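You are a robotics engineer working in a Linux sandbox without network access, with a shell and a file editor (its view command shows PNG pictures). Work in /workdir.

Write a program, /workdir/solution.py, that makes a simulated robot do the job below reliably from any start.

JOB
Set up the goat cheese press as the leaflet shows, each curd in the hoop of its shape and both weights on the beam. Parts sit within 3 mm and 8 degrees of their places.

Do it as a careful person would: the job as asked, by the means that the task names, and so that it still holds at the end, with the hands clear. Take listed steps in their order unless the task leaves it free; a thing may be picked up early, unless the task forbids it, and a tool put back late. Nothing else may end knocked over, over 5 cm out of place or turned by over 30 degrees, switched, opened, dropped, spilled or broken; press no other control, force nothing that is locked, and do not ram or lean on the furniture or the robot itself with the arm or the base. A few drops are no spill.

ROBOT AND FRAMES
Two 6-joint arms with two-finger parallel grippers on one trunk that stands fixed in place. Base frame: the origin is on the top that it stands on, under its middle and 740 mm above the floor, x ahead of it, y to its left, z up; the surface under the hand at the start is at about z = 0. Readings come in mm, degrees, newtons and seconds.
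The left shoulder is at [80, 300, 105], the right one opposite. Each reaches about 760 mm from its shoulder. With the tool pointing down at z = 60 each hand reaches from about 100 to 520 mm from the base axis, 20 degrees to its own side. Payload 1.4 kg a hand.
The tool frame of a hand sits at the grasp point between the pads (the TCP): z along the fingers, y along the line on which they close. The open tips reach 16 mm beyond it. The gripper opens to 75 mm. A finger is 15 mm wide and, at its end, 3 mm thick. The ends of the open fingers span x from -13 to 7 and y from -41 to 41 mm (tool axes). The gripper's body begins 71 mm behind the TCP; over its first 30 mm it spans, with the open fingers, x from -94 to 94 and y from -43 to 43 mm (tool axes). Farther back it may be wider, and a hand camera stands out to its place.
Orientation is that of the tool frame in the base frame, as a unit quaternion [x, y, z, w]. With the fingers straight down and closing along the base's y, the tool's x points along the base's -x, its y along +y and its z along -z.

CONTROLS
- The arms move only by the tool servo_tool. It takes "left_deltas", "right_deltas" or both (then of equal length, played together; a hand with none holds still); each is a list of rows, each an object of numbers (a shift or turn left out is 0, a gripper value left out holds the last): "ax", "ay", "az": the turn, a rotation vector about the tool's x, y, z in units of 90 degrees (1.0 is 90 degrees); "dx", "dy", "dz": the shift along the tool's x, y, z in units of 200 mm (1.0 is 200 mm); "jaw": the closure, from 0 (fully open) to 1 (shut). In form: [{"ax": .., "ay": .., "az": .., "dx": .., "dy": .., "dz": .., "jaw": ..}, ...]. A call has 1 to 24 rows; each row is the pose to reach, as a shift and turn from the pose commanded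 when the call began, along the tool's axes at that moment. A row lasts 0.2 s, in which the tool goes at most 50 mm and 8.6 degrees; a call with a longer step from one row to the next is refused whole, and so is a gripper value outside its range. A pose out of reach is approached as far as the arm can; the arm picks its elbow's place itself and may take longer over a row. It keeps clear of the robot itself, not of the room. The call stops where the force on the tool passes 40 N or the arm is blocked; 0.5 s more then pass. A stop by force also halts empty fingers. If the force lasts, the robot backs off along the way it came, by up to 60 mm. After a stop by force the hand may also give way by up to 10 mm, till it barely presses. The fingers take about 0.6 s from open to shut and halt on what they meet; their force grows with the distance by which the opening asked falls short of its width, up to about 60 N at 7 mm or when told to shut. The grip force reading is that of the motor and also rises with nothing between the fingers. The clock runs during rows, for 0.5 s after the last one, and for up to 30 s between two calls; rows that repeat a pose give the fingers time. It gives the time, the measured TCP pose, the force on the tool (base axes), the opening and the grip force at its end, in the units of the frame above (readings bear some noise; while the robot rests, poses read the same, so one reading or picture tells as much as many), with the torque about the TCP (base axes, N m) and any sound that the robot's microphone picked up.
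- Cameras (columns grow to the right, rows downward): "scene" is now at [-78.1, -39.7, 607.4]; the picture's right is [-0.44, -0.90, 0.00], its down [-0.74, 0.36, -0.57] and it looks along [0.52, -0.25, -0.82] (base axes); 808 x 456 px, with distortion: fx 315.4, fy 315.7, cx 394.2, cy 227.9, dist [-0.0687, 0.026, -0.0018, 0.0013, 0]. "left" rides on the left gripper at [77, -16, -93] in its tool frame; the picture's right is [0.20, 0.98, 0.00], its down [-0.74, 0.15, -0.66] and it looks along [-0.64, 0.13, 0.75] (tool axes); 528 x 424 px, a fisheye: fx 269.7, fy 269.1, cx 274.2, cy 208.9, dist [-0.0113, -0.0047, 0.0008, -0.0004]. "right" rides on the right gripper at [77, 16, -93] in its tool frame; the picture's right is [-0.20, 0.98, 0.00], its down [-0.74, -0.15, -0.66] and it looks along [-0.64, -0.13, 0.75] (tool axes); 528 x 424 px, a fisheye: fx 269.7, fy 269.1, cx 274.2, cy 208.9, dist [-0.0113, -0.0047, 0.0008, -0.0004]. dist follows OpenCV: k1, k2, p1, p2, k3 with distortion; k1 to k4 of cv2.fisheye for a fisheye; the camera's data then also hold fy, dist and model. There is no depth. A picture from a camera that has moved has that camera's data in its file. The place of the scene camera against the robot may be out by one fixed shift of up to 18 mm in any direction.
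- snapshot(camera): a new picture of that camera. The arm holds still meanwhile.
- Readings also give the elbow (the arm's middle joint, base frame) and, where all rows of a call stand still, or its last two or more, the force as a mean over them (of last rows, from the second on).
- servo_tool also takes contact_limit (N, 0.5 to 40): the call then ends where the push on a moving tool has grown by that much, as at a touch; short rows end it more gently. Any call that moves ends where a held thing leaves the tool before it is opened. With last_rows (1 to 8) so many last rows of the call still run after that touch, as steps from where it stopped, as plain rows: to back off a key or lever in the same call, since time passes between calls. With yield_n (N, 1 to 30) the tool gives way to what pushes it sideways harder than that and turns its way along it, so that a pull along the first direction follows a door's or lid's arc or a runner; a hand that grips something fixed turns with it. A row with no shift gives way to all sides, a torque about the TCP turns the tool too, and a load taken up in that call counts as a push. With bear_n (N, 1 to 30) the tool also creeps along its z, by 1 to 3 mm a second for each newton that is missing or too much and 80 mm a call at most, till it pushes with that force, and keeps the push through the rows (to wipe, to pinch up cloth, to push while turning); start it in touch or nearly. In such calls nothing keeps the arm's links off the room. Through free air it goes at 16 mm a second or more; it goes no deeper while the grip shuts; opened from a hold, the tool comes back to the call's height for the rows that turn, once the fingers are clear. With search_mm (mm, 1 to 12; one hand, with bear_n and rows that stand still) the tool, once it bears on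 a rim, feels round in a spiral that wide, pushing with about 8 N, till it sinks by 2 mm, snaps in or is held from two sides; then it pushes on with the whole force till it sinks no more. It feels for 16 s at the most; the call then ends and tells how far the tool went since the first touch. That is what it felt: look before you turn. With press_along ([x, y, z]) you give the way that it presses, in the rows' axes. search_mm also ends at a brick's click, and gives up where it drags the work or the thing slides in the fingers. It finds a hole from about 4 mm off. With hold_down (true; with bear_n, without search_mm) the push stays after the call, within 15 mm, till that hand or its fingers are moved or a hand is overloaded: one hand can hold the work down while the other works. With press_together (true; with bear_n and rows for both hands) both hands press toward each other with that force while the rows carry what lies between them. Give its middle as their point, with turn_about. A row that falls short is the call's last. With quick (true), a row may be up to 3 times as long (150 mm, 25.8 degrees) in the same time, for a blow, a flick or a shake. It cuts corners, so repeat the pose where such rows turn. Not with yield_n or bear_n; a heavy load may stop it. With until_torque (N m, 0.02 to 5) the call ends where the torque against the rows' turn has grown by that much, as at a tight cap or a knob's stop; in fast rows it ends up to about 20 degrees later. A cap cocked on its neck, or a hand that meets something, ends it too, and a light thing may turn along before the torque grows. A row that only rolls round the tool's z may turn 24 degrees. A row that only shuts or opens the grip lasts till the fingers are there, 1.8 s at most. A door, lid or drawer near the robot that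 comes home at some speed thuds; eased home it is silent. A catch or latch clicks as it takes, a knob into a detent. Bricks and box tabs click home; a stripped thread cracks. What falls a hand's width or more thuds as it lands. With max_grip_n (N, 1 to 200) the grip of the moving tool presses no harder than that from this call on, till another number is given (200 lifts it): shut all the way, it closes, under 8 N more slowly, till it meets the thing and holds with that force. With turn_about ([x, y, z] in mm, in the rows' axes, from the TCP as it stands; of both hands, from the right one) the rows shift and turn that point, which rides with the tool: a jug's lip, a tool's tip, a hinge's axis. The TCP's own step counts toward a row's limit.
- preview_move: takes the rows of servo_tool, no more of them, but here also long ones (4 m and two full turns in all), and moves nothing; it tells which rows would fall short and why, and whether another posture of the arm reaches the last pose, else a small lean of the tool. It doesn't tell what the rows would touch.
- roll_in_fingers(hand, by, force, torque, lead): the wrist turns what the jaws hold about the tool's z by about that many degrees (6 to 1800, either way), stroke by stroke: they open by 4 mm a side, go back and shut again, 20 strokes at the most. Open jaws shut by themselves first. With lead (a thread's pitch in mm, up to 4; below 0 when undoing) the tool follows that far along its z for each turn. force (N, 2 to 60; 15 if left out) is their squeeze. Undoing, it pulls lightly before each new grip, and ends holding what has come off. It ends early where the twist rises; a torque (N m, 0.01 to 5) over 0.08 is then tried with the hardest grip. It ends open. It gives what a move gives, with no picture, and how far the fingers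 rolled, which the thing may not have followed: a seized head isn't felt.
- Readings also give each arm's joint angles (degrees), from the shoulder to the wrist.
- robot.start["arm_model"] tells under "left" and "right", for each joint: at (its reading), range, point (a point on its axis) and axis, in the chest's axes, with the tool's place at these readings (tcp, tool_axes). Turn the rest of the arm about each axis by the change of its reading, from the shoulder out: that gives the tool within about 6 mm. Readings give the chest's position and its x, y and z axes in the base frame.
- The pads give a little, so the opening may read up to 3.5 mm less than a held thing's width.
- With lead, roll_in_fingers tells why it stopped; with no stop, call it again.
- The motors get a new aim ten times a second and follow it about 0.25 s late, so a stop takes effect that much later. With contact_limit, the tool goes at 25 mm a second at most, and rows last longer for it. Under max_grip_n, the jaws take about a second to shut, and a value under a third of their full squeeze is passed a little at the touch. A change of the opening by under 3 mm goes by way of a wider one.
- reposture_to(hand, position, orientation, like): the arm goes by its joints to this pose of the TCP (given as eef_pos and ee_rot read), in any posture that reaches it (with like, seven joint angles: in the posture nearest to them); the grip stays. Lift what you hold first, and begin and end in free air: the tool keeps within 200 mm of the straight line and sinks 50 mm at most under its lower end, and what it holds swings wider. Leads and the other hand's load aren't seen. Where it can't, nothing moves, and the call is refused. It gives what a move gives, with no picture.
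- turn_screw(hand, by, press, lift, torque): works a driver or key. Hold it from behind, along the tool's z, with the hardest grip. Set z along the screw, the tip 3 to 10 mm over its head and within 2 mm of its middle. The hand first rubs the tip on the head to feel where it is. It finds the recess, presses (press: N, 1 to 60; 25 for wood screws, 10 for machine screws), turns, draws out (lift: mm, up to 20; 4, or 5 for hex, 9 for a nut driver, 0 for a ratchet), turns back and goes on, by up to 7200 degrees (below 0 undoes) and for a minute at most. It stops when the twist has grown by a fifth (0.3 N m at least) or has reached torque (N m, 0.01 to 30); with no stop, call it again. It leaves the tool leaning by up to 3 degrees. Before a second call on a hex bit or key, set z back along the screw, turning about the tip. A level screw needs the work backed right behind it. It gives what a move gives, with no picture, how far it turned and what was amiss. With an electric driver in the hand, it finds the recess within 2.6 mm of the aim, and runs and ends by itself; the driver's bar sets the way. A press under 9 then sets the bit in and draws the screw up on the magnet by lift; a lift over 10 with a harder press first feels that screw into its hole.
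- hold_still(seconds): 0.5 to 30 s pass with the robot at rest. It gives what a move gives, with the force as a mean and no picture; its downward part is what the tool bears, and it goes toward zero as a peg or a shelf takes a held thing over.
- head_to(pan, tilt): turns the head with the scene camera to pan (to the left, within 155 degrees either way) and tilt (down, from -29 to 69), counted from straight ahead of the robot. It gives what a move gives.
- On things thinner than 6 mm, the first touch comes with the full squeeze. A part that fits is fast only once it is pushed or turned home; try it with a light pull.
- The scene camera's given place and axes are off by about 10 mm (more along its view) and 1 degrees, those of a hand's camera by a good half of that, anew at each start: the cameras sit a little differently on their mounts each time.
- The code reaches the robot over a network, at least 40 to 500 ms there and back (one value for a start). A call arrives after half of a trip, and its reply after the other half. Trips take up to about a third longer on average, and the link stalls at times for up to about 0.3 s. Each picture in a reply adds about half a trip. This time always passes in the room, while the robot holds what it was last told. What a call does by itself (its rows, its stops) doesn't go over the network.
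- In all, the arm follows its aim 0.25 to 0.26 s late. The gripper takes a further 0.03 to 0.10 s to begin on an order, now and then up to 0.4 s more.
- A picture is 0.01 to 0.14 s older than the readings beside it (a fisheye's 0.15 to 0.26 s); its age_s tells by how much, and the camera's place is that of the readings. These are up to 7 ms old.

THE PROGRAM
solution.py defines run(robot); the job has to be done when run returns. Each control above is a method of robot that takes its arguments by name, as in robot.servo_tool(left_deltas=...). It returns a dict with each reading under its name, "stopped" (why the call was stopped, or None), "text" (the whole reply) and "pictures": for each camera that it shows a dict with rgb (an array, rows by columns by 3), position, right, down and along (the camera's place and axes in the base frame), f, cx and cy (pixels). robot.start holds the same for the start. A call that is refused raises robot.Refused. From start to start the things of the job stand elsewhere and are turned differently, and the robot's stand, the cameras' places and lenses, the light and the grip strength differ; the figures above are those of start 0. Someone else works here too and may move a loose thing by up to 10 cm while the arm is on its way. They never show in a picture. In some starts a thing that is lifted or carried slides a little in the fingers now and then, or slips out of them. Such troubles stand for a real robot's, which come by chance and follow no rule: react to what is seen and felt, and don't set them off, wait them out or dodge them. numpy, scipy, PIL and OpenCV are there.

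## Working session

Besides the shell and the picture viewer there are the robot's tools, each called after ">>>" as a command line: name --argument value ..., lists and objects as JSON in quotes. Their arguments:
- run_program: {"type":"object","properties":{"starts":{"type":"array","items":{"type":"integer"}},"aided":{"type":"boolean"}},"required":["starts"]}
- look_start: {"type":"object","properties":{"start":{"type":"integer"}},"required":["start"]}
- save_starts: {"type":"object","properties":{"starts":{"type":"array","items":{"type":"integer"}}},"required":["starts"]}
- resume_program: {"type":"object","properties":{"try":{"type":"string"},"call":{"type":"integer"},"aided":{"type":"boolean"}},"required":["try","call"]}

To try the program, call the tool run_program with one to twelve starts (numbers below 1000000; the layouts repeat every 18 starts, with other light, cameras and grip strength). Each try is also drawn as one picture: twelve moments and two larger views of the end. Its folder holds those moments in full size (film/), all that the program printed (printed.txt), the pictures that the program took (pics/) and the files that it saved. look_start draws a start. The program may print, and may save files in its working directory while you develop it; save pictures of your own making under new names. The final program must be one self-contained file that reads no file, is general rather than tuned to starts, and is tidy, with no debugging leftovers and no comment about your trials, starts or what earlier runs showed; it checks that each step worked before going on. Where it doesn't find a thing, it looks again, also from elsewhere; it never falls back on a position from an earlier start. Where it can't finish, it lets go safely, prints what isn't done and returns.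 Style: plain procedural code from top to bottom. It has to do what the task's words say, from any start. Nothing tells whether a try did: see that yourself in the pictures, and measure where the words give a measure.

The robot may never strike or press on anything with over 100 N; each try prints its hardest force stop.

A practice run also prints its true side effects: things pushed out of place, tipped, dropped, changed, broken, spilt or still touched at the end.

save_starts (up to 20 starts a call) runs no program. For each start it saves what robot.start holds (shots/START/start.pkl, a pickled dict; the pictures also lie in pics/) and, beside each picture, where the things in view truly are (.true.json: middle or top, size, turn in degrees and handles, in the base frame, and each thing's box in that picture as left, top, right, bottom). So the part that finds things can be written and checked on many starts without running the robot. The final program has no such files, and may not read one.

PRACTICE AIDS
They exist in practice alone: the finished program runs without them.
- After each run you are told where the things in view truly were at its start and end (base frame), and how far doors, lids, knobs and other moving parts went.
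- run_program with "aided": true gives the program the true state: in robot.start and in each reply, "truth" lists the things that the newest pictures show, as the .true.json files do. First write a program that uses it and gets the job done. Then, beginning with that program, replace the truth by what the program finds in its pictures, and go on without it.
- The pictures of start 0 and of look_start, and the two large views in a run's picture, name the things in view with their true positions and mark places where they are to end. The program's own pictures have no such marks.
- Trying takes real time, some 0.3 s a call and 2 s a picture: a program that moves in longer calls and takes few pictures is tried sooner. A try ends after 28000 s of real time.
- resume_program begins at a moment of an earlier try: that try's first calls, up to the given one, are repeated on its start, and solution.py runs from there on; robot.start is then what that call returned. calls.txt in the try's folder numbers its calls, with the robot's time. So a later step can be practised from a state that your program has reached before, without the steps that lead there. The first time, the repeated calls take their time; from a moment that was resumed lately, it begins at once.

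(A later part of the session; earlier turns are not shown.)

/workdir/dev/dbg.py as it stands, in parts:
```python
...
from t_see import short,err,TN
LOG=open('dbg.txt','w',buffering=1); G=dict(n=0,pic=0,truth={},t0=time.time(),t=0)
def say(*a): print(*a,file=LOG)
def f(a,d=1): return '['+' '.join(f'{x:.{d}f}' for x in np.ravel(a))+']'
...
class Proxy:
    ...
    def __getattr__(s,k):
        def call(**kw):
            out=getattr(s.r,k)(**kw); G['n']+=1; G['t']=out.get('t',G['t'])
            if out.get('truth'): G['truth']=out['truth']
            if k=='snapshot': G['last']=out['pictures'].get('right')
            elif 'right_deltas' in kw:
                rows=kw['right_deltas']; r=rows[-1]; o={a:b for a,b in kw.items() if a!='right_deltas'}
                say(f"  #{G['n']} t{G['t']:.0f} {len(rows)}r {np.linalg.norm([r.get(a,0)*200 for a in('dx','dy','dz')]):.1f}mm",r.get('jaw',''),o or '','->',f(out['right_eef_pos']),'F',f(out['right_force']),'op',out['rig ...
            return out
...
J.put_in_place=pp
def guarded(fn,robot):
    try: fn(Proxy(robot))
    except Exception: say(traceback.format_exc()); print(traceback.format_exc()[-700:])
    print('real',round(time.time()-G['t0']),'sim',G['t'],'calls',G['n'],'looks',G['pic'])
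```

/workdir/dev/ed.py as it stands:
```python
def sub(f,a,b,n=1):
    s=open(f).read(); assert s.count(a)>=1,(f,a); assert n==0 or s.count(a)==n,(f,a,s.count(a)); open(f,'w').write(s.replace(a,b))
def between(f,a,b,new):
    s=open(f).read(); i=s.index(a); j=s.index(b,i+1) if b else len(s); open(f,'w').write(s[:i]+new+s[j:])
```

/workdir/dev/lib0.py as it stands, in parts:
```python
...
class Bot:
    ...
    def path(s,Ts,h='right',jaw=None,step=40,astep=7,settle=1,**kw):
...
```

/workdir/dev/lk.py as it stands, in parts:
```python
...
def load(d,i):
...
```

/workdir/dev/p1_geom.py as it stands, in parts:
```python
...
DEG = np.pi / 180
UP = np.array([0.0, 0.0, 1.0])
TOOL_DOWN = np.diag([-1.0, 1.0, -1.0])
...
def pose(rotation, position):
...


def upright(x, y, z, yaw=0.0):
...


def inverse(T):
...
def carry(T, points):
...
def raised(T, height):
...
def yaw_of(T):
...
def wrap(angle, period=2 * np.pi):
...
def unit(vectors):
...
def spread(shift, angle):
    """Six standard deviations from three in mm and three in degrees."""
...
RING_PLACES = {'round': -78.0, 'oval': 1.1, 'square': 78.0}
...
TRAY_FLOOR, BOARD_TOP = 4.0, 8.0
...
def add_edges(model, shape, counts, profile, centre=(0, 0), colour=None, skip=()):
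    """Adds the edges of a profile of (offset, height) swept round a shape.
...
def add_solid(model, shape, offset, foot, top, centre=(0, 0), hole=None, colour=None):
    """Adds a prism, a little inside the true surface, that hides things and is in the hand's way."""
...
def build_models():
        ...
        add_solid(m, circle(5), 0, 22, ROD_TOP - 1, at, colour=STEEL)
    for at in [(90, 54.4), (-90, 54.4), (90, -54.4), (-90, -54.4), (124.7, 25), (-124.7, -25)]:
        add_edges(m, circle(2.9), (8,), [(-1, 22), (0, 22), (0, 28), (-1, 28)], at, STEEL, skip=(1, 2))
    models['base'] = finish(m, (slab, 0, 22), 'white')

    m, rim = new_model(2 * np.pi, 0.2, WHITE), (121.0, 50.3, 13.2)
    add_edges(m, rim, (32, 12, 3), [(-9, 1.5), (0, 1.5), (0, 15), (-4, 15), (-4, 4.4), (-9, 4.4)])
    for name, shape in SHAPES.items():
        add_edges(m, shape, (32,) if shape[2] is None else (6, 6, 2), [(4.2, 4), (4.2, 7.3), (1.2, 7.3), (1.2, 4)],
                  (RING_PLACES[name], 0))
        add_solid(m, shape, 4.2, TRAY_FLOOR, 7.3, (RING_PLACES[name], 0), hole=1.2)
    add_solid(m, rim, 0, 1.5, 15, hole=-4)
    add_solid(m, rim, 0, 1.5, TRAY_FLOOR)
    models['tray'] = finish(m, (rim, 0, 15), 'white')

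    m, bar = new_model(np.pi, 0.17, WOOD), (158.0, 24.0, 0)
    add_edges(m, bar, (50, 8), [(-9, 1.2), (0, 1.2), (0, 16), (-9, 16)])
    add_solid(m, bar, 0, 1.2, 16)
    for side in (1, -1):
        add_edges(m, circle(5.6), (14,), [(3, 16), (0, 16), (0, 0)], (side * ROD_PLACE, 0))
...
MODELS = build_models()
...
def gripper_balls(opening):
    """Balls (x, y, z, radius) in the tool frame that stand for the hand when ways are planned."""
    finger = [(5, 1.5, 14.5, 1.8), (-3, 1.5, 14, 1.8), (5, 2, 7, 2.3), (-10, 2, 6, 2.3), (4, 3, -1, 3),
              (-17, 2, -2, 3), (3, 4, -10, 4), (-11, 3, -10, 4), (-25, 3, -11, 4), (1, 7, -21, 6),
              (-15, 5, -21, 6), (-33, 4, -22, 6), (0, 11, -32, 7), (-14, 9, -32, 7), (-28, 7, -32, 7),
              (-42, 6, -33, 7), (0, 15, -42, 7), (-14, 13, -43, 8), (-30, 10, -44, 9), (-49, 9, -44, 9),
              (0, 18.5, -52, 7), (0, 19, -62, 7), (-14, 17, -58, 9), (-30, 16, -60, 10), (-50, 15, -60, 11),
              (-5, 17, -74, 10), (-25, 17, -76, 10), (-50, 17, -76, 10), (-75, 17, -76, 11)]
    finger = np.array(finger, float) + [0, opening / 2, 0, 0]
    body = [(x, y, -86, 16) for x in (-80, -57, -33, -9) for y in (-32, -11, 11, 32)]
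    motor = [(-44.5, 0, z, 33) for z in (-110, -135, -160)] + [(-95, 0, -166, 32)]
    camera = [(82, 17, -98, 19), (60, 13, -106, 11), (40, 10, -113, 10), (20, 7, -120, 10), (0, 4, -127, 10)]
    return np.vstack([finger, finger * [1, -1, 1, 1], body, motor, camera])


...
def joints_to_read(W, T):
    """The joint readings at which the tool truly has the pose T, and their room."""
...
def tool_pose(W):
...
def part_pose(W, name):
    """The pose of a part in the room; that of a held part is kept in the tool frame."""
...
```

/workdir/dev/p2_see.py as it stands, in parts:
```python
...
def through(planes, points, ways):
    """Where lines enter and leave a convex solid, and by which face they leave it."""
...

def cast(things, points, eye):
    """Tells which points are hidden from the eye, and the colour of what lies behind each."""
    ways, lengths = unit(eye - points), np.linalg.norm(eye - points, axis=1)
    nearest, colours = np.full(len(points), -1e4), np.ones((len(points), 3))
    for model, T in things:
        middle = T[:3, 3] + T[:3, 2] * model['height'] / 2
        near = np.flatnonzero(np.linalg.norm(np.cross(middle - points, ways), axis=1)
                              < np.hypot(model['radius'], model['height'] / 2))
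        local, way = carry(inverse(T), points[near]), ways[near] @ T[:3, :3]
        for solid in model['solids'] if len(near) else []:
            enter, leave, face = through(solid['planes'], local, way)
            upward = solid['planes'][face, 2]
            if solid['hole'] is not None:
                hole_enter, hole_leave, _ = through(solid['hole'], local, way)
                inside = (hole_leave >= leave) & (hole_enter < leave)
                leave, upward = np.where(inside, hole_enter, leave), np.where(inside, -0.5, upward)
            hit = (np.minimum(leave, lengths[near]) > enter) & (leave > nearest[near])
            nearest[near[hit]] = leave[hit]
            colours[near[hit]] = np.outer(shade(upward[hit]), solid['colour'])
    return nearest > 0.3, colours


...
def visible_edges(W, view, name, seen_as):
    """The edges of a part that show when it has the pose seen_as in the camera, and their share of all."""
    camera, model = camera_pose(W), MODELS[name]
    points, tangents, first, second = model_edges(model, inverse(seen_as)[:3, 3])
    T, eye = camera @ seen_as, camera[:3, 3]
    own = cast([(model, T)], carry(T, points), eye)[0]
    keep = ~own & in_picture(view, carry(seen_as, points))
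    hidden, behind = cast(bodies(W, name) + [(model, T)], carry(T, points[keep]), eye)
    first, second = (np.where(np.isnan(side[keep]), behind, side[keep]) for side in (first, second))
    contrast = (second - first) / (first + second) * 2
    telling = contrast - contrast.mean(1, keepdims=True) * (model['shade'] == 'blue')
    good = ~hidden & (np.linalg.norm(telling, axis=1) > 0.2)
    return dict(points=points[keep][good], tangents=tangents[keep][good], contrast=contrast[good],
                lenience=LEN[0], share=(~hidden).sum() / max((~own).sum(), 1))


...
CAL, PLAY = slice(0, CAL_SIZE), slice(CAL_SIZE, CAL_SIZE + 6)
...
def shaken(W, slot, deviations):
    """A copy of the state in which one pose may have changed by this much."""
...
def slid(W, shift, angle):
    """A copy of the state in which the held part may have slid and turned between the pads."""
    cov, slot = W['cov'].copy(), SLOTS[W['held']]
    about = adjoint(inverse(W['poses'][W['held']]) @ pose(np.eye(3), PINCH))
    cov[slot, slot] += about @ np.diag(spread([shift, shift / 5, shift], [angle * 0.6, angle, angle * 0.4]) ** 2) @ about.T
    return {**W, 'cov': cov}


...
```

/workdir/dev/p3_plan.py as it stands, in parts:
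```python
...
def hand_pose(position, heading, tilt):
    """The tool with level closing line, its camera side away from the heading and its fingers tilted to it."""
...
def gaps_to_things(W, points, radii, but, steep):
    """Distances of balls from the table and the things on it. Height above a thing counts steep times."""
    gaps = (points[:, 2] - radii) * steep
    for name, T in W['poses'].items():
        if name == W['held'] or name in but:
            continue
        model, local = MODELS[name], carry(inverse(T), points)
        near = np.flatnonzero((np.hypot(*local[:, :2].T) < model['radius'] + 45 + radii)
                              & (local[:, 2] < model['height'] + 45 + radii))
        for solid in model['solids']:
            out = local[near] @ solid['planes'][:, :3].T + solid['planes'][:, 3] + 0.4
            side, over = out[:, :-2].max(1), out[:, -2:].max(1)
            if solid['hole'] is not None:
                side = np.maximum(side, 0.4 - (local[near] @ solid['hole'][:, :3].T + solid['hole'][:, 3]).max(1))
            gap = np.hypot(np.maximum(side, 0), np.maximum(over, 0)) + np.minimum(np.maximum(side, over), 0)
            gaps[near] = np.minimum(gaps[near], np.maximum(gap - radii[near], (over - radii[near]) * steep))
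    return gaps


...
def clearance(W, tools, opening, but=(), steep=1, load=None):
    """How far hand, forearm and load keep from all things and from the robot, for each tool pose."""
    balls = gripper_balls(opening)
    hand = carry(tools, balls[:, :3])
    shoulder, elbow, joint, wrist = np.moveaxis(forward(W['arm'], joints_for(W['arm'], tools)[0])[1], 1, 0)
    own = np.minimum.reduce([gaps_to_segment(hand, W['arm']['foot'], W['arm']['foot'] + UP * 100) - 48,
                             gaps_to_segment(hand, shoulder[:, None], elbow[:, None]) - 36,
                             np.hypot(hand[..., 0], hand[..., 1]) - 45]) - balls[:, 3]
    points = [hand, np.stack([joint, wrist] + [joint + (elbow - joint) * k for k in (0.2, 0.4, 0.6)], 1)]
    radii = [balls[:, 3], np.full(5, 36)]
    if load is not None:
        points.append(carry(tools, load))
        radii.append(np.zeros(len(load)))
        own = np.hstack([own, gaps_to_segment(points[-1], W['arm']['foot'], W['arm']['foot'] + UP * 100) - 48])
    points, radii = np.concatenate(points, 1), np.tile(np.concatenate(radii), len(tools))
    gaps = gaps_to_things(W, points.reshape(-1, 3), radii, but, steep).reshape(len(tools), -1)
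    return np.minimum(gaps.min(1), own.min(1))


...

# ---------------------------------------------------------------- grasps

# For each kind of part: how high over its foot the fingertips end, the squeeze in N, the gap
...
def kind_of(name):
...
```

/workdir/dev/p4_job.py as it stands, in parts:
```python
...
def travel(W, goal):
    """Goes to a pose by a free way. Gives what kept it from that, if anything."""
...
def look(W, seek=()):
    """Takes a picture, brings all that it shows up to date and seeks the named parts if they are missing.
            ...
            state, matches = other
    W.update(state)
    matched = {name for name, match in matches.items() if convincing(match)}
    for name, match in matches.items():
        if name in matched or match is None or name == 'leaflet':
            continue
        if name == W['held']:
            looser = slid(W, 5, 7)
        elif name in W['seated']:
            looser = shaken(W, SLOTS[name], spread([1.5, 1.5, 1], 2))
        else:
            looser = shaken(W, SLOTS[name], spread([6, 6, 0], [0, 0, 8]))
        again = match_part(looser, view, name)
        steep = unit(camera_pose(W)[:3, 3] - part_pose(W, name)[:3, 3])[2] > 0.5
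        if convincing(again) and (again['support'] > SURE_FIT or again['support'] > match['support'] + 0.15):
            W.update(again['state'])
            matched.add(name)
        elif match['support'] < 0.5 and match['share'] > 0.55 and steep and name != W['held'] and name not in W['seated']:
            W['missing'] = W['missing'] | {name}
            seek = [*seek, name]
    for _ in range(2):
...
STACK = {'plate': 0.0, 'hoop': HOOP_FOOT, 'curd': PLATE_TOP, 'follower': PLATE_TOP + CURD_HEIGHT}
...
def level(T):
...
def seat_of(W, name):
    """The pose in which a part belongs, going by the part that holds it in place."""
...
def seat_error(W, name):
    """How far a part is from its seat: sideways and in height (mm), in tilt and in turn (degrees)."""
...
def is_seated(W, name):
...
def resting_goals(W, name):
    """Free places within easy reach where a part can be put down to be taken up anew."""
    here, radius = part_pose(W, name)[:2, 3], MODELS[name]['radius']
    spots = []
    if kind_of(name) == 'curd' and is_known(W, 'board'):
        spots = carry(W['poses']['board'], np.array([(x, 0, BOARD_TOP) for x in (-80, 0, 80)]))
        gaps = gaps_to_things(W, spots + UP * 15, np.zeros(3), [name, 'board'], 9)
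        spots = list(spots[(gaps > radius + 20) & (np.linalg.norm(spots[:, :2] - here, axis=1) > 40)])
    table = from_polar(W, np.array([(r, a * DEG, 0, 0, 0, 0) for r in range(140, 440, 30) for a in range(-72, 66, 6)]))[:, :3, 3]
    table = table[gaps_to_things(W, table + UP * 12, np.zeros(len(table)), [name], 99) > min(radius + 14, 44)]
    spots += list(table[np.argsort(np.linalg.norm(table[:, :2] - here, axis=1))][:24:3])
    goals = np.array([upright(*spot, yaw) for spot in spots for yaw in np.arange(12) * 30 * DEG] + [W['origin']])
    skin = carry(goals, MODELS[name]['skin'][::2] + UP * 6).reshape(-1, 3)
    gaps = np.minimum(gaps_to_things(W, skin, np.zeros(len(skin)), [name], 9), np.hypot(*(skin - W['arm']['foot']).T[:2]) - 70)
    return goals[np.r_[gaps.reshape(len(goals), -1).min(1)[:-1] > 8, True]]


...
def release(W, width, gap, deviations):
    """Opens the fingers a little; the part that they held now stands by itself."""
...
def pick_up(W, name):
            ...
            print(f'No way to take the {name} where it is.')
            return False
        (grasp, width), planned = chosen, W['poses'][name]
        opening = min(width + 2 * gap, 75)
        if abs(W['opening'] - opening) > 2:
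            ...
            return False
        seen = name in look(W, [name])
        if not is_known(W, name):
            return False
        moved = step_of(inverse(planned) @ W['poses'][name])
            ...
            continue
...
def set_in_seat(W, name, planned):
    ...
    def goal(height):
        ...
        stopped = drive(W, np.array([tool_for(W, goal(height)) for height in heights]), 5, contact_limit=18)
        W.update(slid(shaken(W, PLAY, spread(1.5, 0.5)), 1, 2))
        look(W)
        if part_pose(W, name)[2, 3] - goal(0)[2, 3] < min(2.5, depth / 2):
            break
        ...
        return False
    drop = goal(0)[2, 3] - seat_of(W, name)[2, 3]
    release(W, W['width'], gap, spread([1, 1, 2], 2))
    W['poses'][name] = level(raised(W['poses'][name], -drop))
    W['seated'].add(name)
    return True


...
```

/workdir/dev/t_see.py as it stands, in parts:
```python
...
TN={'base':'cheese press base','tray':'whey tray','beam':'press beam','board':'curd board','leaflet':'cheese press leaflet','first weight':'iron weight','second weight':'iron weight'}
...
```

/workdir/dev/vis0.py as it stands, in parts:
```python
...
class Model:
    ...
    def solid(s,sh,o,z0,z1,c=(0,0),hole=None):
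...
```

```bash
cd /workdir/dev; python3 - <<'E'
from ed import *
sub('p1_geom.py',"""    motor = [""","""    sliders = [(x, y, -69, 10) for x in (-84, -66, -48, -20, -2) for y in (-32, -16, 0, 16, 32)]
    motor = [""")
sub('p1_geom.py',"body, motor, camera])","body, sliders, motor, camera])")
sub('p1_geom.py',"""        add_edges(m, shape, (32,) if shape[2] is None else (6, 6, 2), [(4.2, 4), (4.2, 7.3), (1.2, 7.3), (1.2, 4)],
                  (RING_PLACES[name], 0))
        add_solid(m, shape, 4.2, TRAY_FLOOR, 7.3, (RING_PLACES[name], 0), hole=1.2)
""","""        add_edges(m, shape, (32,) if shape[2] is None else (6, 6, 2),
                  [(4.2, 4), (4.2, 7), (2.8, 7), (1, 5.4), (1, 4), (-5, 4)], (RING_PLACES[name], 0), skip=(2,))
        add_solid(m, shape, 4.2, TRAY_FLOOR, 7, (RING_PLACES[name], 0), hole=1.2)
""")
sub('p2_see.py','''def cast(things, points, eye):
    """Tells which points are hidden from the eye, and the colour of what lies behind each."""''','''def cast(things, points, eye, own=None):
    """Tells which points are hidden from the eye, and the colour of what lies behind each.

    Rims other than those of the points' own model count as a little thicker and higher."""''')
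sub('p2_see.py','''            enter, leave, face = through(solid['planes'], local, way)
            upward = solid['planes'][face, 2]
            if solid['hole'] is not None:
                hole_enter, hole_leave, _ = through(solid['hole'], local, way)
''','''            grown = np.array([0, 0, 0, 1.6 * (solid['hole'] is not None and model is not own)])
            enter, leave, face = through(solid['planes'] - grown, local, way)
            upward = solid['planes'][face, 2]
            if solid['hole'] is not None:
                hole_enter, hole_leave, _ = through(solid['hole'] + grown, local, way)
''')
sub('p2_see.py',"own = cast([(model, T)], carry(T, points), eye)[0]","own = cast([(model, T)], carry(T, points), eye, model)[0]")
sub('p2_see.py',"carry(T, points[keep]), eye)","carry(T, points[keep]), eye, model)")
sub('p2_see.py',"""    cov[slot, slot] += about @ np.diag(spread([shift, shift / 5, shift], [angle * 0.6, angle, angle * 0.4]) ** 2) @ about.T
""","""    fall = np.r_[tool_pose(W)[2, :3] * [shift, 0, shift], 0, 0, 0]
    rest = np.diag(spread([shift / 3, shift / 8, shift / 3], [angle / 2, angle, angle / 3]) ** 2)
    cov[slot, slot] += about @ (np.outer(fall, fall) + rest) @ about.T
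""")
# clearance: steep only for the fingertips
sub('p3_plan.py',"    gaps = (points[:, 2] - radii) * steep\n","    steep = np.broadcast_to(steep, len(points))\n    gaps = (points[:, 2] - radii) * steep\n")
sub('p3_plan.py',"(over - radii[near]) * steep))","(over - radii[near]) * steep[near]))")
sub('p3_plan.py',"    gaps = gaps_to_things(W, points.reshape(-1, 3), radii, but, steep).reshape(len(tools), -1)\n","    gaps = gaps_to_things(W, points.reshape(-1, 3), radii, but, np.where(radii < 3.5, steep, 1)).reshape(len(tools), -1)\n")
sub('p3_plan.py',"# ---------------------------------------------------------------- grasps\n",'''def viewpoint(W, point, nearest=165):
    """A free tool pose, little turned from the present one, from which the camera looks steeply down on a point."""
    swing, tilt, distance = np.array(np.meshgrid(np.arange(-180, 180, 20), (-15, 0, 15), nearest + np.arange(0, 180, 25))).reshape(3, -1)
    tools = hand_pose(np.zeros(3), yaw_of(tool_pose(W) @ pose(TOOL_DOWN, np.zeros(3))) + swing * DEG, tilt * DEG)
    seen = carry(W['mount'], np.outer(distance, unit(np.array([0, -0.4, 1]))))
    tools[:, :3, 3] = point - np.einsum('nij,nj->ni', tools[:, :3, :3], seen)
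    costs = np.abs(swing) / 40 + distance / 30 + tilt / 12 + 99 * (joints_to_read(W, tools)[1] < 3 * DEG)
    best = np.argsort(costs)[:120]
    return tools[best[(costs[best] + np.maximum(22 - clearance(W, tools[best], W['opening']), 0)).argmin()]]


# ---------------------------------------------------------------- grasps
''')
sub('p4_job.py',"""        W.update(slid(shaken(W, PLAY, spread(1.5, 0.5)), 1, 2))
        look(W)
""","""        W.update(shaken(W, PLAY, spread(1.5, 0.5)))
        look(W)
""")
sub('p4_job.py',"< min(2.5, depth / 2):","< (4 if kind_of(name) in ('plate', 'tray') else 3):")
sub('p4_job.py',"""    drop = goal(0)[2, 3] - seat_of(W, name)[2, 3]
    release(W, W['width'], gap, spread([1, 1, 2], 2))
    W['poses'][name] = level(raised(W['poses'][name], -drop))
""","""    release(W, W['width'], gap, spread([1.2, 1.2, 0.3], [0.4, 0.4, 2]))
    W['poses'][name] = upright(*W['poses'][name][:2, 3], seat_of(W, name)[2, 3], yaw_of(W['poses'][name]))
""")
sub('p4_job.py',"""        seen = name in look(W, [name])
        if name in W['seated'] and is_seated(W, name):
""","""        if name in W['seated']:
            travel(W, viewpoint(W, carry(W['poses'][name], UP[None] * MODELS[name]['height'])[0]))
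        look(W, [name])
        if name in W['seated'] and is_seated(W, name):
""")
sub('p4_job.py',"for r in range(140, 440, 30)","for r in range(170, 440, 30)")
sub('dbg.py',"def guarded(fn,robot):",'''def true_error(W,n):
    tr={}
    for t in G['all'].values(): tr.setdefault(t['name'],[]).append(t)
    T=part_pose(W,n); t=min([t for t in G['truth'] if t['name']==TN[n]] or tr[TN[n]],key=lambda t:np.linalg.norm(T[:2,3]-t['centre'][:2])); b=tr[TN['base']][-1]
    B=upright(*b['centre'][:2],0,b['yaw']*DEG); k=kind_of(n); c=carry(inverse(B),np.array([t['centre']]))[0]
    u=RING_PLACES[n.split()[0]] if k in J.STACK else np.sign(c[0])*45 if k=='weight' else 0
    z=26+J.STACK[k] if k in J.STACK else {'tray':22,'beam':111,'weight':127}[k]; sy=MODELS[n]['symmetry']
    return np.array([c[0]-u,c[1],t['foot_top_z'][0]-z,t['tilt'],wrap((t['yaw']-b['yaw'])*DEG,sy)/DEG if sy else 0])
_is=J.is_seated
def is_(W,n):
    out=_is(W,n)
    if not G['truth']: return out
    e=true_error(W,n); ok=np.hypot(*e[:2])<3.6 and abs(e[2])<2.2 and e[3]<3
    say(f"SEATED? {n} est {out} {f(J.seat_error(W,n))} true {ok} {f(e)}")
    return ok if G.get('cheat') else out
J.is_seated=is_
def guarded(fn,robot):''')
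sub('dbg.py',"            if out.get('truth'): G['truth']=out['truth']\n","            if out.get('truth'): G['truth']=out['truth']; G['all'].update({t['name']:t for t in out['truth']})\n")
sub('dbg.py',"G=dict(n=0,","G=dict(all={},n=0,")
E
cat > ../solution.py <<'E'
import os; os.environ['OMP_NUM_THREADS']='1'; os.environ['OPENBLAS_NUM_THREADS']='1'
import sys; sys.path.insert(0,'/workdir/dev')
import dbg
def run(robot):
    dbg.G['cheat']=True
    dbg.guarded(dbg.J.run,robot)
E
cat t_plan.py; python3 - <<'E'
from lk import *
from p4_job import *
for d,i,n in (('007_start0',13,'tray'),('007_start0',22,'square plate'),('007_start2',32,'round plate')):
    W=load(d,i)['post']; t0=time.time(); p=carry(W['poses'][n],UP[None]*15)[0]; T=viewpoint(W,p); cam=T@W['mount']; print(T[:3,3].round(),(cam[:3,3]-p).round(),clearance(W,T[None],W['opening']),time.time()-t0)
E
OMP_NUM_THREADS=1 timeout 500 python3 t_plan.py 'range(9)' 2>&1 | cut -c1-330
```

```text
from t_see import *
from p3_plan import *
def layout(i):
    s=pickle.load(open(f'../shots/{i}/start.pkl','rb')); W=fresh(s); th={}
    for f in glob.glob(f'../shots/{i}/pics/*.true.json'):
        for t in json.load(open(f))['things']: th[t['name'],tuple(t['centre'])]=t
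    for n in NAMES:
        ts=[t for t in th.values() if t['name']==TN[n]]
        if 'weight' in n: ts=[t for t in ts if (t['centre'][1]>-200)==(n[0]=='f')]
        if ts and n!='leaflet': t=ts[0]; W['poses'][n]=upright(*t['centre'][:2],t['foot_top_z'][0],t['yaw']*DEG)
    W['poses']['leaflet']=upright(570,-128,0,-82*DEG)
    return W
SEAT={'plate':26,'hoop':33.2,'curd':41+29,'follower':71}
if __name__=='__main__':
  for i in eval(sys.argv[1]):
    W=layout(i); B=W['poses']['base']; out=f'{i}: '
    order=['tray']+[f'{s} {k}' for k in SEAT for s in ('square','round','oval')]+['beam','first weight','second weight']
    for n in order:
        k=kind_of(n)
        G=B@(upright(0,0,22) if k=='tray' else upright(0,0,111) if k=='beam' else upright(-45 if n[0]=='f' else 45,0,127) if k=='weight' else upright(RING_PLACES[n.split()[0]],0,SEAT[k]))
        if n in W['poses']:
            clear=GRIPS[k][4]; goals=turned_alike(n,G)[:1 if k=='tray' else 99]; t0=time.time(); g=choose_grasp(W,n,goals,clear)
            if g is None: out+=f'{short(n)}:NONE(r{polar(W,W["poses"][n])[0]:.0f}) '
            else:
                P=W['poses'][n]@g[0]; e=ease_of_setting(W,n,goals@g[0],clear,g[1]); Q=(goals@g[0])[e.argmax()]
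                c=clearance(W,np.array([P]),g[1]+2*GRIPS[k][2],[n],4)[0],clearance(W,np.array([Q]),g[1]+2*GRIPS[k][3],[n],4)[0]
                out+=f"{short(n)}:t{-polar(W,P)[4]/DEG:.0f},h{wrap(polar(W,Q)[3]+polar(W,Q)[1])/DEG:.0f},c{c[0]:.0f}/{c[1]:.0f}"
                if len(sys.argv)>2:
                    V={**W,'held':n,'poses':{**W['poses'],n:inverse(g[0])},'reading':forward(W['arm'],joints_to_read(W,backed_off(P,14))[0])[0]}
                    t0=time.time(); tools,gaps=plan_way(V,leaned_to_reach(V,lifted(Q,clear+8)[None],1.5*DEG)[0][0],g[1])
                    out+=',NOWAY' if tools is None else f",z{np.median(carry(tools,load_points(V))[...,2].min(1)):.0f},n{len(tools)},g{gaps.min():.0f}"
                    out+=f',{time.time()-t0:.0f}s' if time.time()-t0>1.5 else ''
                out+=' '
        W['poses'][n]=raised(G,-29 if k=='curd' else 0)
    print(out,flush=True)
[ 300. -271.   90.] [ -3. -15. 164.] [35.4086444] 0.030254840850830078
[ 306. -393.  124.] [ 19.  59. 180.] [22.63262032] 0.027608156204223633
[ 331. -257.  107.] [  2.  16. 164.] [51.41497158] 0.02673029899597168
0: tra:t-0,h84,c18/30 sp:t30,h-96,c15/6 rp:t40,h24,c15/6 op:t-0,h-6,c16/15 sh:t-5,h84,c26/17 rh:t-0,h-36,c38/20 oh:t-0,h84,c50/26 sc:t15,h-6,c27/9 rc:t15,h9,c32/9 oc:t30,h-6,c43/10 sf:t25,h-21,c40/25 rf:t10,h24,c41/18 of:t-0,h-6,c40/27 bea:t-0,h84,c12/20 fw:t25,h9,c27/28 
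1: tra:t-0,h95,c27/30 sp:t30,h-85,c14/6 rp:t30,h65,c15/6 op:t-0,h5,c31/15 sh:t-5,h95,c23/17 rh:t-0,h-25,c29/20 oh:t-0,h95,c38/26 sc:t20,h5,c27/9 rc:t30,h20,c30/10 oc:t45,h5,c31/10 sf:t20,h-10,c40/23 rf:t5,h20,c41/20 of:t-0,h5,c40/27 bea:t-0,h95,c12/20 fw:t25,h20,c27/28 
2: tra:t-0,h90,c17/30 sp:t30,h-90,c15/6 rp:t-20,h-30,c14/5 op:t-0,h0,c24/15 sh:t-10,h90,c14/21 rh:t-0,h-30,c50/20 oh:t-0,h90,c44/26 oc:t45,h0,c24/10 sf:t20,h-15,c40/23 rf:t-0,h15,c40/18 of:t-0,h0,c40/27 bea:t-0,h90,c12/20 fw:t30,h15,c27/28 sw:t15,h-15,c27/22 
3: tra:t-0,h88,c21/30 sp:t-15,h-2,c13/5 rp:t35,h43,c15/6 op:t-0,h-2,c14/15 sh:t-5,h88,c35/17 rh:t-0,h-32,c27/20 oh:t-0,h88,c50/26 sc:t15,h-2,c27/9 rc:t15,h13,c30/9 oc:t30,h-2,c43/10 sf:t25,h-17,c40/25 rf:t5,h28,c41/16 of:t-0,h-2,c40/27 bea:t-0,h88,c12/20 fw:t25,h13,c27/28 
4: tra:t-0,h96,c27/30 sp:t30,h-84,c15/6 rp:t-20,h-24,c14/5 op:t-0,h6,c13/15 sh:t-5,h96,c34/17 rh:t-0,h-24,c50/20 oh:t-0,h-84,c50/21 sc:t20,h6,c27/9 rc:t30,h21,c32/10 oc:t45,h-12,c31/10 sf:t20,h-24,c40/21 rf:t5,h21,c41/20 of:t-0,h-9,c40/27 bea:t-0,h-84,c12/20 fw:t25,h21,c27/28 
5: tra:t-0,h103,c27/29 sp:t-15,h13,c14/5 rp:t-20,h-17,c14/5 op:t-0,h13,c31/15 sh:t-5,h103,c15/17 rh:t-0,h-17,c50/20 oh:t-0,h-77,c17/21 sc:t10,h13,c27/8 rc:t15,h28,c29/9 oc:t10,h-77,c45/8 sf:t15,h-17,c41/19 rf:t-0,h28,c40/18 of:t-0,h-2,c40/27 bea:t-0,h-77,c12/20 fw:t20,h28,c27/28 
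6: tra:t-0,h94,c23/30 sp:t30,h-86,c15/6 rp:t35,h49,c15/6 op:t-0,h4,c18/15 sh:t-5,h94,c29/17 rh:t-0,h-26,c50/20 oh:t-0,h94,c36/26 sc:t15,h4,c27/9 rc:t25,h19,c35/9 oc:t35,h4,c42/10 sf:t20,h-26,c40/21 rf:t5,h19,c41/20 of:t-0,h4,c40/27 bea:t-0,h94,c12/20 fw:t25,h19,c27/28 
7: tra:t-0,h79,c27/30 sp:t30,h-101,c15/6 rp:t35,h34,c15/6 op:t10,h-11,c18/15 sh:t-5,h79,c29/17 rh:t-0,h-41,c50/20 oh:t-0,h79,c31/26 rc:t30,h19,c31/10 oc:t50,h-11,c19/10 sf:t20,h-11,c40/22 rf:t-0,h4,c40/18 of:t-0,h4,c40/27 bea:t5,h79,c13/20 fw:t25,h19,c27/28 sw:t15,h-11,c27/24 
8: tra:t-0,h80,c27/30 sp:t-10,h-10,c13/4 rp:t35,h35,c15/6 op:t20,h-10,c17/15 sh:t-5,h80,c30/17 rh:t-0,h-40,c16/20 oh:t-0,h80,c50/26 sc:t15,h-10,c27/9 rc:t25,h20,c30/9 oc:t40,h-10,c41/10 sf:t25,h-10,c40/23 rf:t10,h20,c41/18 of:t-0,h5,c40/27 bea:t5,h80,c13/20 fw:t40,h20,c20/26 
```

>>> run_program --starts '[0,2,3,4]' --aided true

```text
start 0: the program ran to its end; ended at 445 s after 360 calls; force stops 0; side effects: press base is still touched; picture: runs/008_start0/film.png
truly, at the start (base frame, mm): cheese press base middle [310.0, -290.0, 76.0], turned -96.0 degrees; whey tray middle [452.0, -115.0, 8.0], turned -89.0 degrees; round drain plate middle [244.0, -54.0, 8.0], turned -67.0 degrees; round cheese hoop middle [137.0, -471.0, 25.0], turned -114.0 degrees; round curd middle [317.0, -724.0, 23.0], turned -87.0 degrees; round follower middle [337.0, 66.0, 20.0], turned -71.0 degrees; oval drain plate middle [239.0, -512.0, 8.0], turned -73.0 degrees; oval cheese hoop middle [231.0, 61.0, 25.0], turned -82.0 degrees; oval curd middle [402.0, -730.0, 23.0], turned -103.0 degrees; oval follower middle [352.0, -586.0, 20.0], turned -73.0 degrees; square drain plate middle [355.0, -68.0, 8.0], turned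 -84.0 degrees; square cheese hoop middle [357.0, -502.0, 25.0], turned -96.0 degrees; square curd middle [232.0, -719.0, 23.0], turned -90.0 degrees; square follower middle [316.0, 176.0, 20.0], turned -109.0 degrees; press beam middle [436.0, -454.0, 20.0], turned -87.0 degrees; iron weight middle [459.0, 63.0, 16.0], turned -102.0 degrees
truly, at the end (base frame, mm): cheese press base middle [250.0, -280.0, 76.0], turned -95.0 degrees; whey tray middle [251.0, -280.0, 30.0], turned -94.0 degrees; round drain plate middle [256.0, -203.0, 34.0], turned -58.0 degrees; round cheese hoop middle [137.0, -471.0, 25.0], turned -114.0 degrees; round curd middle [317.0, -724.0, 23.0], turned -87.0 degrees; round follower middle [337.0, 66.0, 20.0], turned -71.0 degrees; oval cheese hoop middle [231.0, 61.0, 25.0], turned -82.0 degrees; oval curd middle [402.0, -730.0, 23.0], turned -103.0 degrees; oval follower middle [352.0, -586.0, 20.0], turned -73.0 degrees; square drain plate middle [245.0, -358.0, 34.0], turned 176.0 degrees; square curd middle [232.0, -719.0, 23.0], turned -90.0 degrees; square follower middle [316.0, 176.0, 20.0], turned -109.0 degrees; press beam middle [436.0, -454.0, 20.0], turned -87.0 degrees; iron weight middle [459.0, 63.0, 16.0], turned -102.0 degrees; iron weight middle [528.0, -298.0, 16.0], turned -107.0 degrees; cheese press leaflet middle [690.0, -133.0, 133.0], turned -90.0 degrees
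tray True [1.8 0.9 0.3 -0.1] call 46
square plate True [1.4 0.1 0.0 -0.1] call 87
No way to take the round plate where it is.
No way to take the round plate where it is.
No way to take the round plate where it is.
round plate False [4.9 -25.9 0.0 0.0] call 359
Not done: round plate, oval plate, square hoop, round hoop, oval hoop, square curd, round curd, oval curd, square follower, round follower, oval follower, beam, first weight, second weight
real 810 sim 445.2 calls 360 looks 121

start 2: the program ran to its end; ended at 1011 s after 525 calls; force stops 0; side effects: none; picture: runs/008_start2/film.png
truly, at the start (base frame, mm): cheese press base middle [317.0, -296.0, 76.0], turned -90.0 degrees; whey tray middle [455.0, -119.0, 8.0], turned -93.0 degrees; round drain plate middle [159.0, -110.0, 8.0], turned -97.0 degrees; round cheese hoop middle [199.0, -617.0, 25.0], turned -51.0 degrees; round follower middle [265.0, 51.0, 20.0], turned -90.0 degrees; oval drain plate middle [187.0, -435.0, 8.0], turned -78.0 degrees; oval cheese hoop middle [176.0, 62.0, 25.0], turned -108.0 degrees; oval curd middle [497.0, -751.0, 23.0], turned -111.0 degrees; oval follower middle [325.0, -608.0, 20.0], turned -82.0 degrees; square drain plate middle [337.0, -60.0, 8.0], turned -91.0 degrees; square cheese hoop middle [330.0, -511.0, 25.0], turned -76.0 degrees; square follower middle [369.0, 117.0, 20.0], turned -88.0 degrees; press beam middle [443.0, -437.0, 20.0], turned -84.0 degrees; iron weight middle [467.0, 111.0, 16.0], turned -104.0 degrees; iron weight middle [560.0, -409.0, 16.0], turned -114.0 degrees; curd board middle [414.0, -734.0, 4.0], turned -102.0 degrees
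truly, at the end (base frame, mm): cheese press base middle [317.0, -296.0, 76.0], turned -90.0 degrees; whey tray middle [317.0, -295.0, 29.0], turned -90.0 degrees; round drain plate middle [316.0, -217.0, 33.0], turned -103.0 degrees; round cheese hoop middle [316.0, -217.0, 58.0], turned -11.0 degrees; round follower middle [316.0, -217.0, 91.0], turned -140.0 degrees; oval drain plate middle [316.0, -296.0, 33.0], turned -90.0 degrees; oval cheese hoop middle [317.0, -297.0, 58.0], turned -91.0 degrees; oval follower middle [317.0, -296.0, 91.0], turned -90.0 degrees; square drain plate middle [317.0, -373.0, 33.0], turned -180.0 degrees; square cheese hoop middle [317.0, -374.0, 58.0], turned 1.0 degrees; square follower middle [317.0, -374.0, 91.0], turned -179.0 degrees; press beam middle [317.0, -296.0, 131.0], turned -90.0 degrees; iron weight middle [317.0, -342.0, 142.0], turned -172.0 degrees; iron weight middle [316.0, -252.0, 142.0], turned -78.0 degrees; cheese press leaflet middle [660.0, -120.0, 133.0], turned -82.0 degrees
tray True [1.6 1.0 0.2 -0.2] call 37
square plate True [1.0 0.2 0.0 0.1] call 75
round plate True [2.7 0.1 0.0 0.0] call 177
oval plate True [0.8 0.0 0.0 -0.1] call 205
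square hoop True [0.9 0.3 0.1 0.3] call 238
round hoop True [1.2 0.3 0.0 0.0] call 262
oval hoop True [1.0 0.4 0.1 0.2] call 287
square curd True [2.3 -0.5 2.5 -0.4] call 317
round curd True [0.3 0.0 0.0 0.0] call 339
oval curd True [1.4 -0.6 3.3 -1.6] call 363
square follower True [0.9 -0.0 0.1 0.4] call 387
round follower True [0.4 0.0 0.1 0.0] call 420
oval follower True [0.9 -0.1 0.0 -0.4] call 441
beam True [0.4 0.2 0.0 -0.1] call 470
first weight True [0.9 -0.0 0.1 0.0] call 499
second weight True [0.9 -0.0 0.1 0.0] call 524
real 1486 sim 1010.7 calls 525 looks 151

start 3: the program ran to its end; ended at 196 s after 69 calls; force stops 0; side effects: none; picture: runs/008_start3/film.png
truly, at the start (base frame, mm): cheese press base middle [308.0, -272.0, 76.0], turned -92.0 degrees; whey tray middle [456.0, -132.0, 8.0], turned -97.0 degrees; round drain plate middle [177.0, -150.0, 8.0], turned -58.0 degrees; round cheese hoop middle [183.0, -558.0, 25.0], turned -97.0 degrees; round curd middle [305.0, -734.0, 23.0], turned -75.0 degrees; round follower middle [346.0, 34.0, 20.0], turned -103.0 degrees; oval drain plate middle [163.0, -464.0, 8.0], turned -79.0 degrees; oval cheese hoop middle [231.0, 56.0, 25.0], turned -127.0 degrees; oval curd middle [389.0, -722.0, 23.0], turned -91.0 degrees; oval follower middle [256.0, -590.0, 20.0], turned -103.0 degrees; square drain plate middle [347.0, -53.0, 8.0], turned -82.0 degrees; square cheese hoop middle [341.0, -501.0, 25.0], turned -70.0 degrees; square curd middle [221.0, -745.0, 23.0], turned -78.0 degrees; square follower middle [355.0, 154.0, 20.0], turned -106.0 degrees; press beam middle [453.0, -485.0, 20.0], turned -81.0 degrees; iron weight middle [441.0, 96.0, 16.0], turned -72.0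 degrees
truly, at the end (base frame, mm): cheese press base middle [308.0, -272.0, 76.0], turned -92.0 degrees; whey tray middle [491.0, -192.0, 14.0], turned 179.0 degrees; round drain plate middle [177.0, -150.0, 8.0], turned -58.0 degrees; round cheese hoop middle [183.0, -558.0, 25.0], turned -97.0 degrees; round curd middle [305.0, -734.0, 23.0], turned -75.0 degrees; round follower middle [346.0, 34.0, 20.0], turned -103.0 degrees; oval drain plate middle [163.0, -464.0, 8.0], turned -79.0 degrees; oval cheese hoop middle [231.0, 56.0, 25.0], turned -127.0 degrees; square drain plate middle [317.0, -70.0, 8.0], turned -73.0 degrees; square cheese hoop middle [341.0, -501.0, 25.0], turned -70.0 degrees; square curd middle [221.0, -745.0, 23.0], turned -78.0 degrees; square follower middle [355.0, 154.0, 20.0], turned -106.0 degrees; press beam middle [453.0, -485.0, 20.0], turned -81.0 degrees; iron weight middle [441.0, 96.0, 16.0], turned -72.0 degrees; iron weight middle [568.0, -449.0, 16.0], turned -99.0 degrees; cheese press leaflet middle [704.0, -115.0, 133.0], turned -90.0 degrees
tray False [173.0 -21.6 0.0 -173.2] call 68
Not done: tray, square plate, round plate, oval plate, square hoop, round hoop, oval hoop, square curd, round curd, oval curd, square follower, round follower, oval follower, beam, first weight, second weight
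real 293 sim 196.4 calls 69 looks 24

start 4: the program ran to its end; ended at 785 s after 463 calls; force stops 0; side effects: none; picture: runs/008_start4/film.png
truly, at the start (base frame, mm): cheese press base middle [280.0, -291.0, 76.0], turned -84.0 degrees; whey tray middle [465.0, -113.0, 8.0], turned -88.0 degrees; round drain plate middle [237.0, -60.0, 8.0], turned -85.0 degrees; round cheese hoop middle [193.0, -632.0, 25.0], turned -66.0 degrees; round curd middle [436.0, -726.0, 23.0], turned -78.0 degrees; round follower middle [348.0, 51.0, 20.0], turned -58.0 degrees; oval drain plate middle [257.0, -508.0, 8.0], turned -98.0 degrees; oval cheese hoop middle [152.0, -48.0, 25.0], turned -108.0 degrees; oval curd middle [521.0, -719.0, 23.0], turned -94.0 degrees; oval follower middle [331.0, -612.0, 20.0], turned -98.0 degrees; square drain plate middle [355.0, -56.0, 8.0], turned -79.0 degrees; square cheese hoop middle [340.0, -516.0, 25.0], turned -61.0 degrees; square curd middle [351.0, -733.0, 23.0], turned -81.0 degrees; square follower middle [360.0, 131.0, 20.0], turned -80.0 degrees; press beam middle [431.0, -456.0, 20.0], turned -94.0 degrees; iron weight middle [458.0, 93.0, 16.0], turned -77.0 degrees
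truly, at the end (base frame, mm): cheese press base middle [280.0, -291.0, 76.0], turned -84.0 degrees; whey tray middle [280.0, -292.0, 29.0], turned -83.0 degrees; round drain plate middle [270.0, -215.0, 33.0], turned -94.0 degrees; round cheese hoop middle [270.0, -215.0, 58.0], turned -21.0 degrees; round follower middle [270.0, -214.0, 91.0], turned -91.0 degrees; oval drain plate middle [281.0, -293.0, 33.0], turned -84.0 degrees; oval cheese hoop middle [281.0, -293.0, 58.0], turned 96.0 degrees; oval follower middle [281.0, -293.0, 91.0], turned -84.0 degrees; square drain plate middle [289.0, -370.0, 33.0], turned -173.0 degrees; square cheese hoop middle [289.0, -369.0, 58.0], turned 97.0 degrees; square follower middle [290.0, -370.0, 91.0], turned -173.0 degrees; press beam middle [280.0, -290.0, 131.0], turned -84.0 degrees; iron weight middle [275.0, -246.0, 142.0], turned -102.0 degrees; iron weight middle [285.0, -335.0, 142.0], turned -77.0 degrees; cheese press leaflet middle [660.0, -77.0, 133.0], turned -87.0 degrees
tray True [1.3 0.9 0.1 0.1] call 46
square plate True [1.0 0.4 0.1 0.4] call 70
round plate True [1.6 0.3 0.1 0.0] call 103
oval plate True [1.2 0.5 0.1 -0.3] call 133
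square hoop True [0.3 0.3 0.1 -0.1] call 170
round hoop True [0.4 0.4 0.1 0.0] call 193
oval hoop True [0.6 0.4 0.1 0.5] call 231
square curd True [1.3 -0.1 0.1 -0.2] call 258
round curd True [0.8 0.0 0.0 0.0] call 286
oval curd True [1.8 -0.1 0.3 -1.9] call 315
square follower True [0.2 -0.0 0.0 -0.2] call 339
round follower True [0.5 -0.0 0.2 0.0] call 360
oval follower True [0.5 -0.0 0.1 0.1] call 390
beam True [0.8 0.0 0.2 -0.3] call 413
first weight True [0.3 -0.1 0.1 0.0] call 439
second weight True [0.4 -0.0 0.1 0.0] call 462
real 1232 sim 785.2 calls 463 looks 138
```

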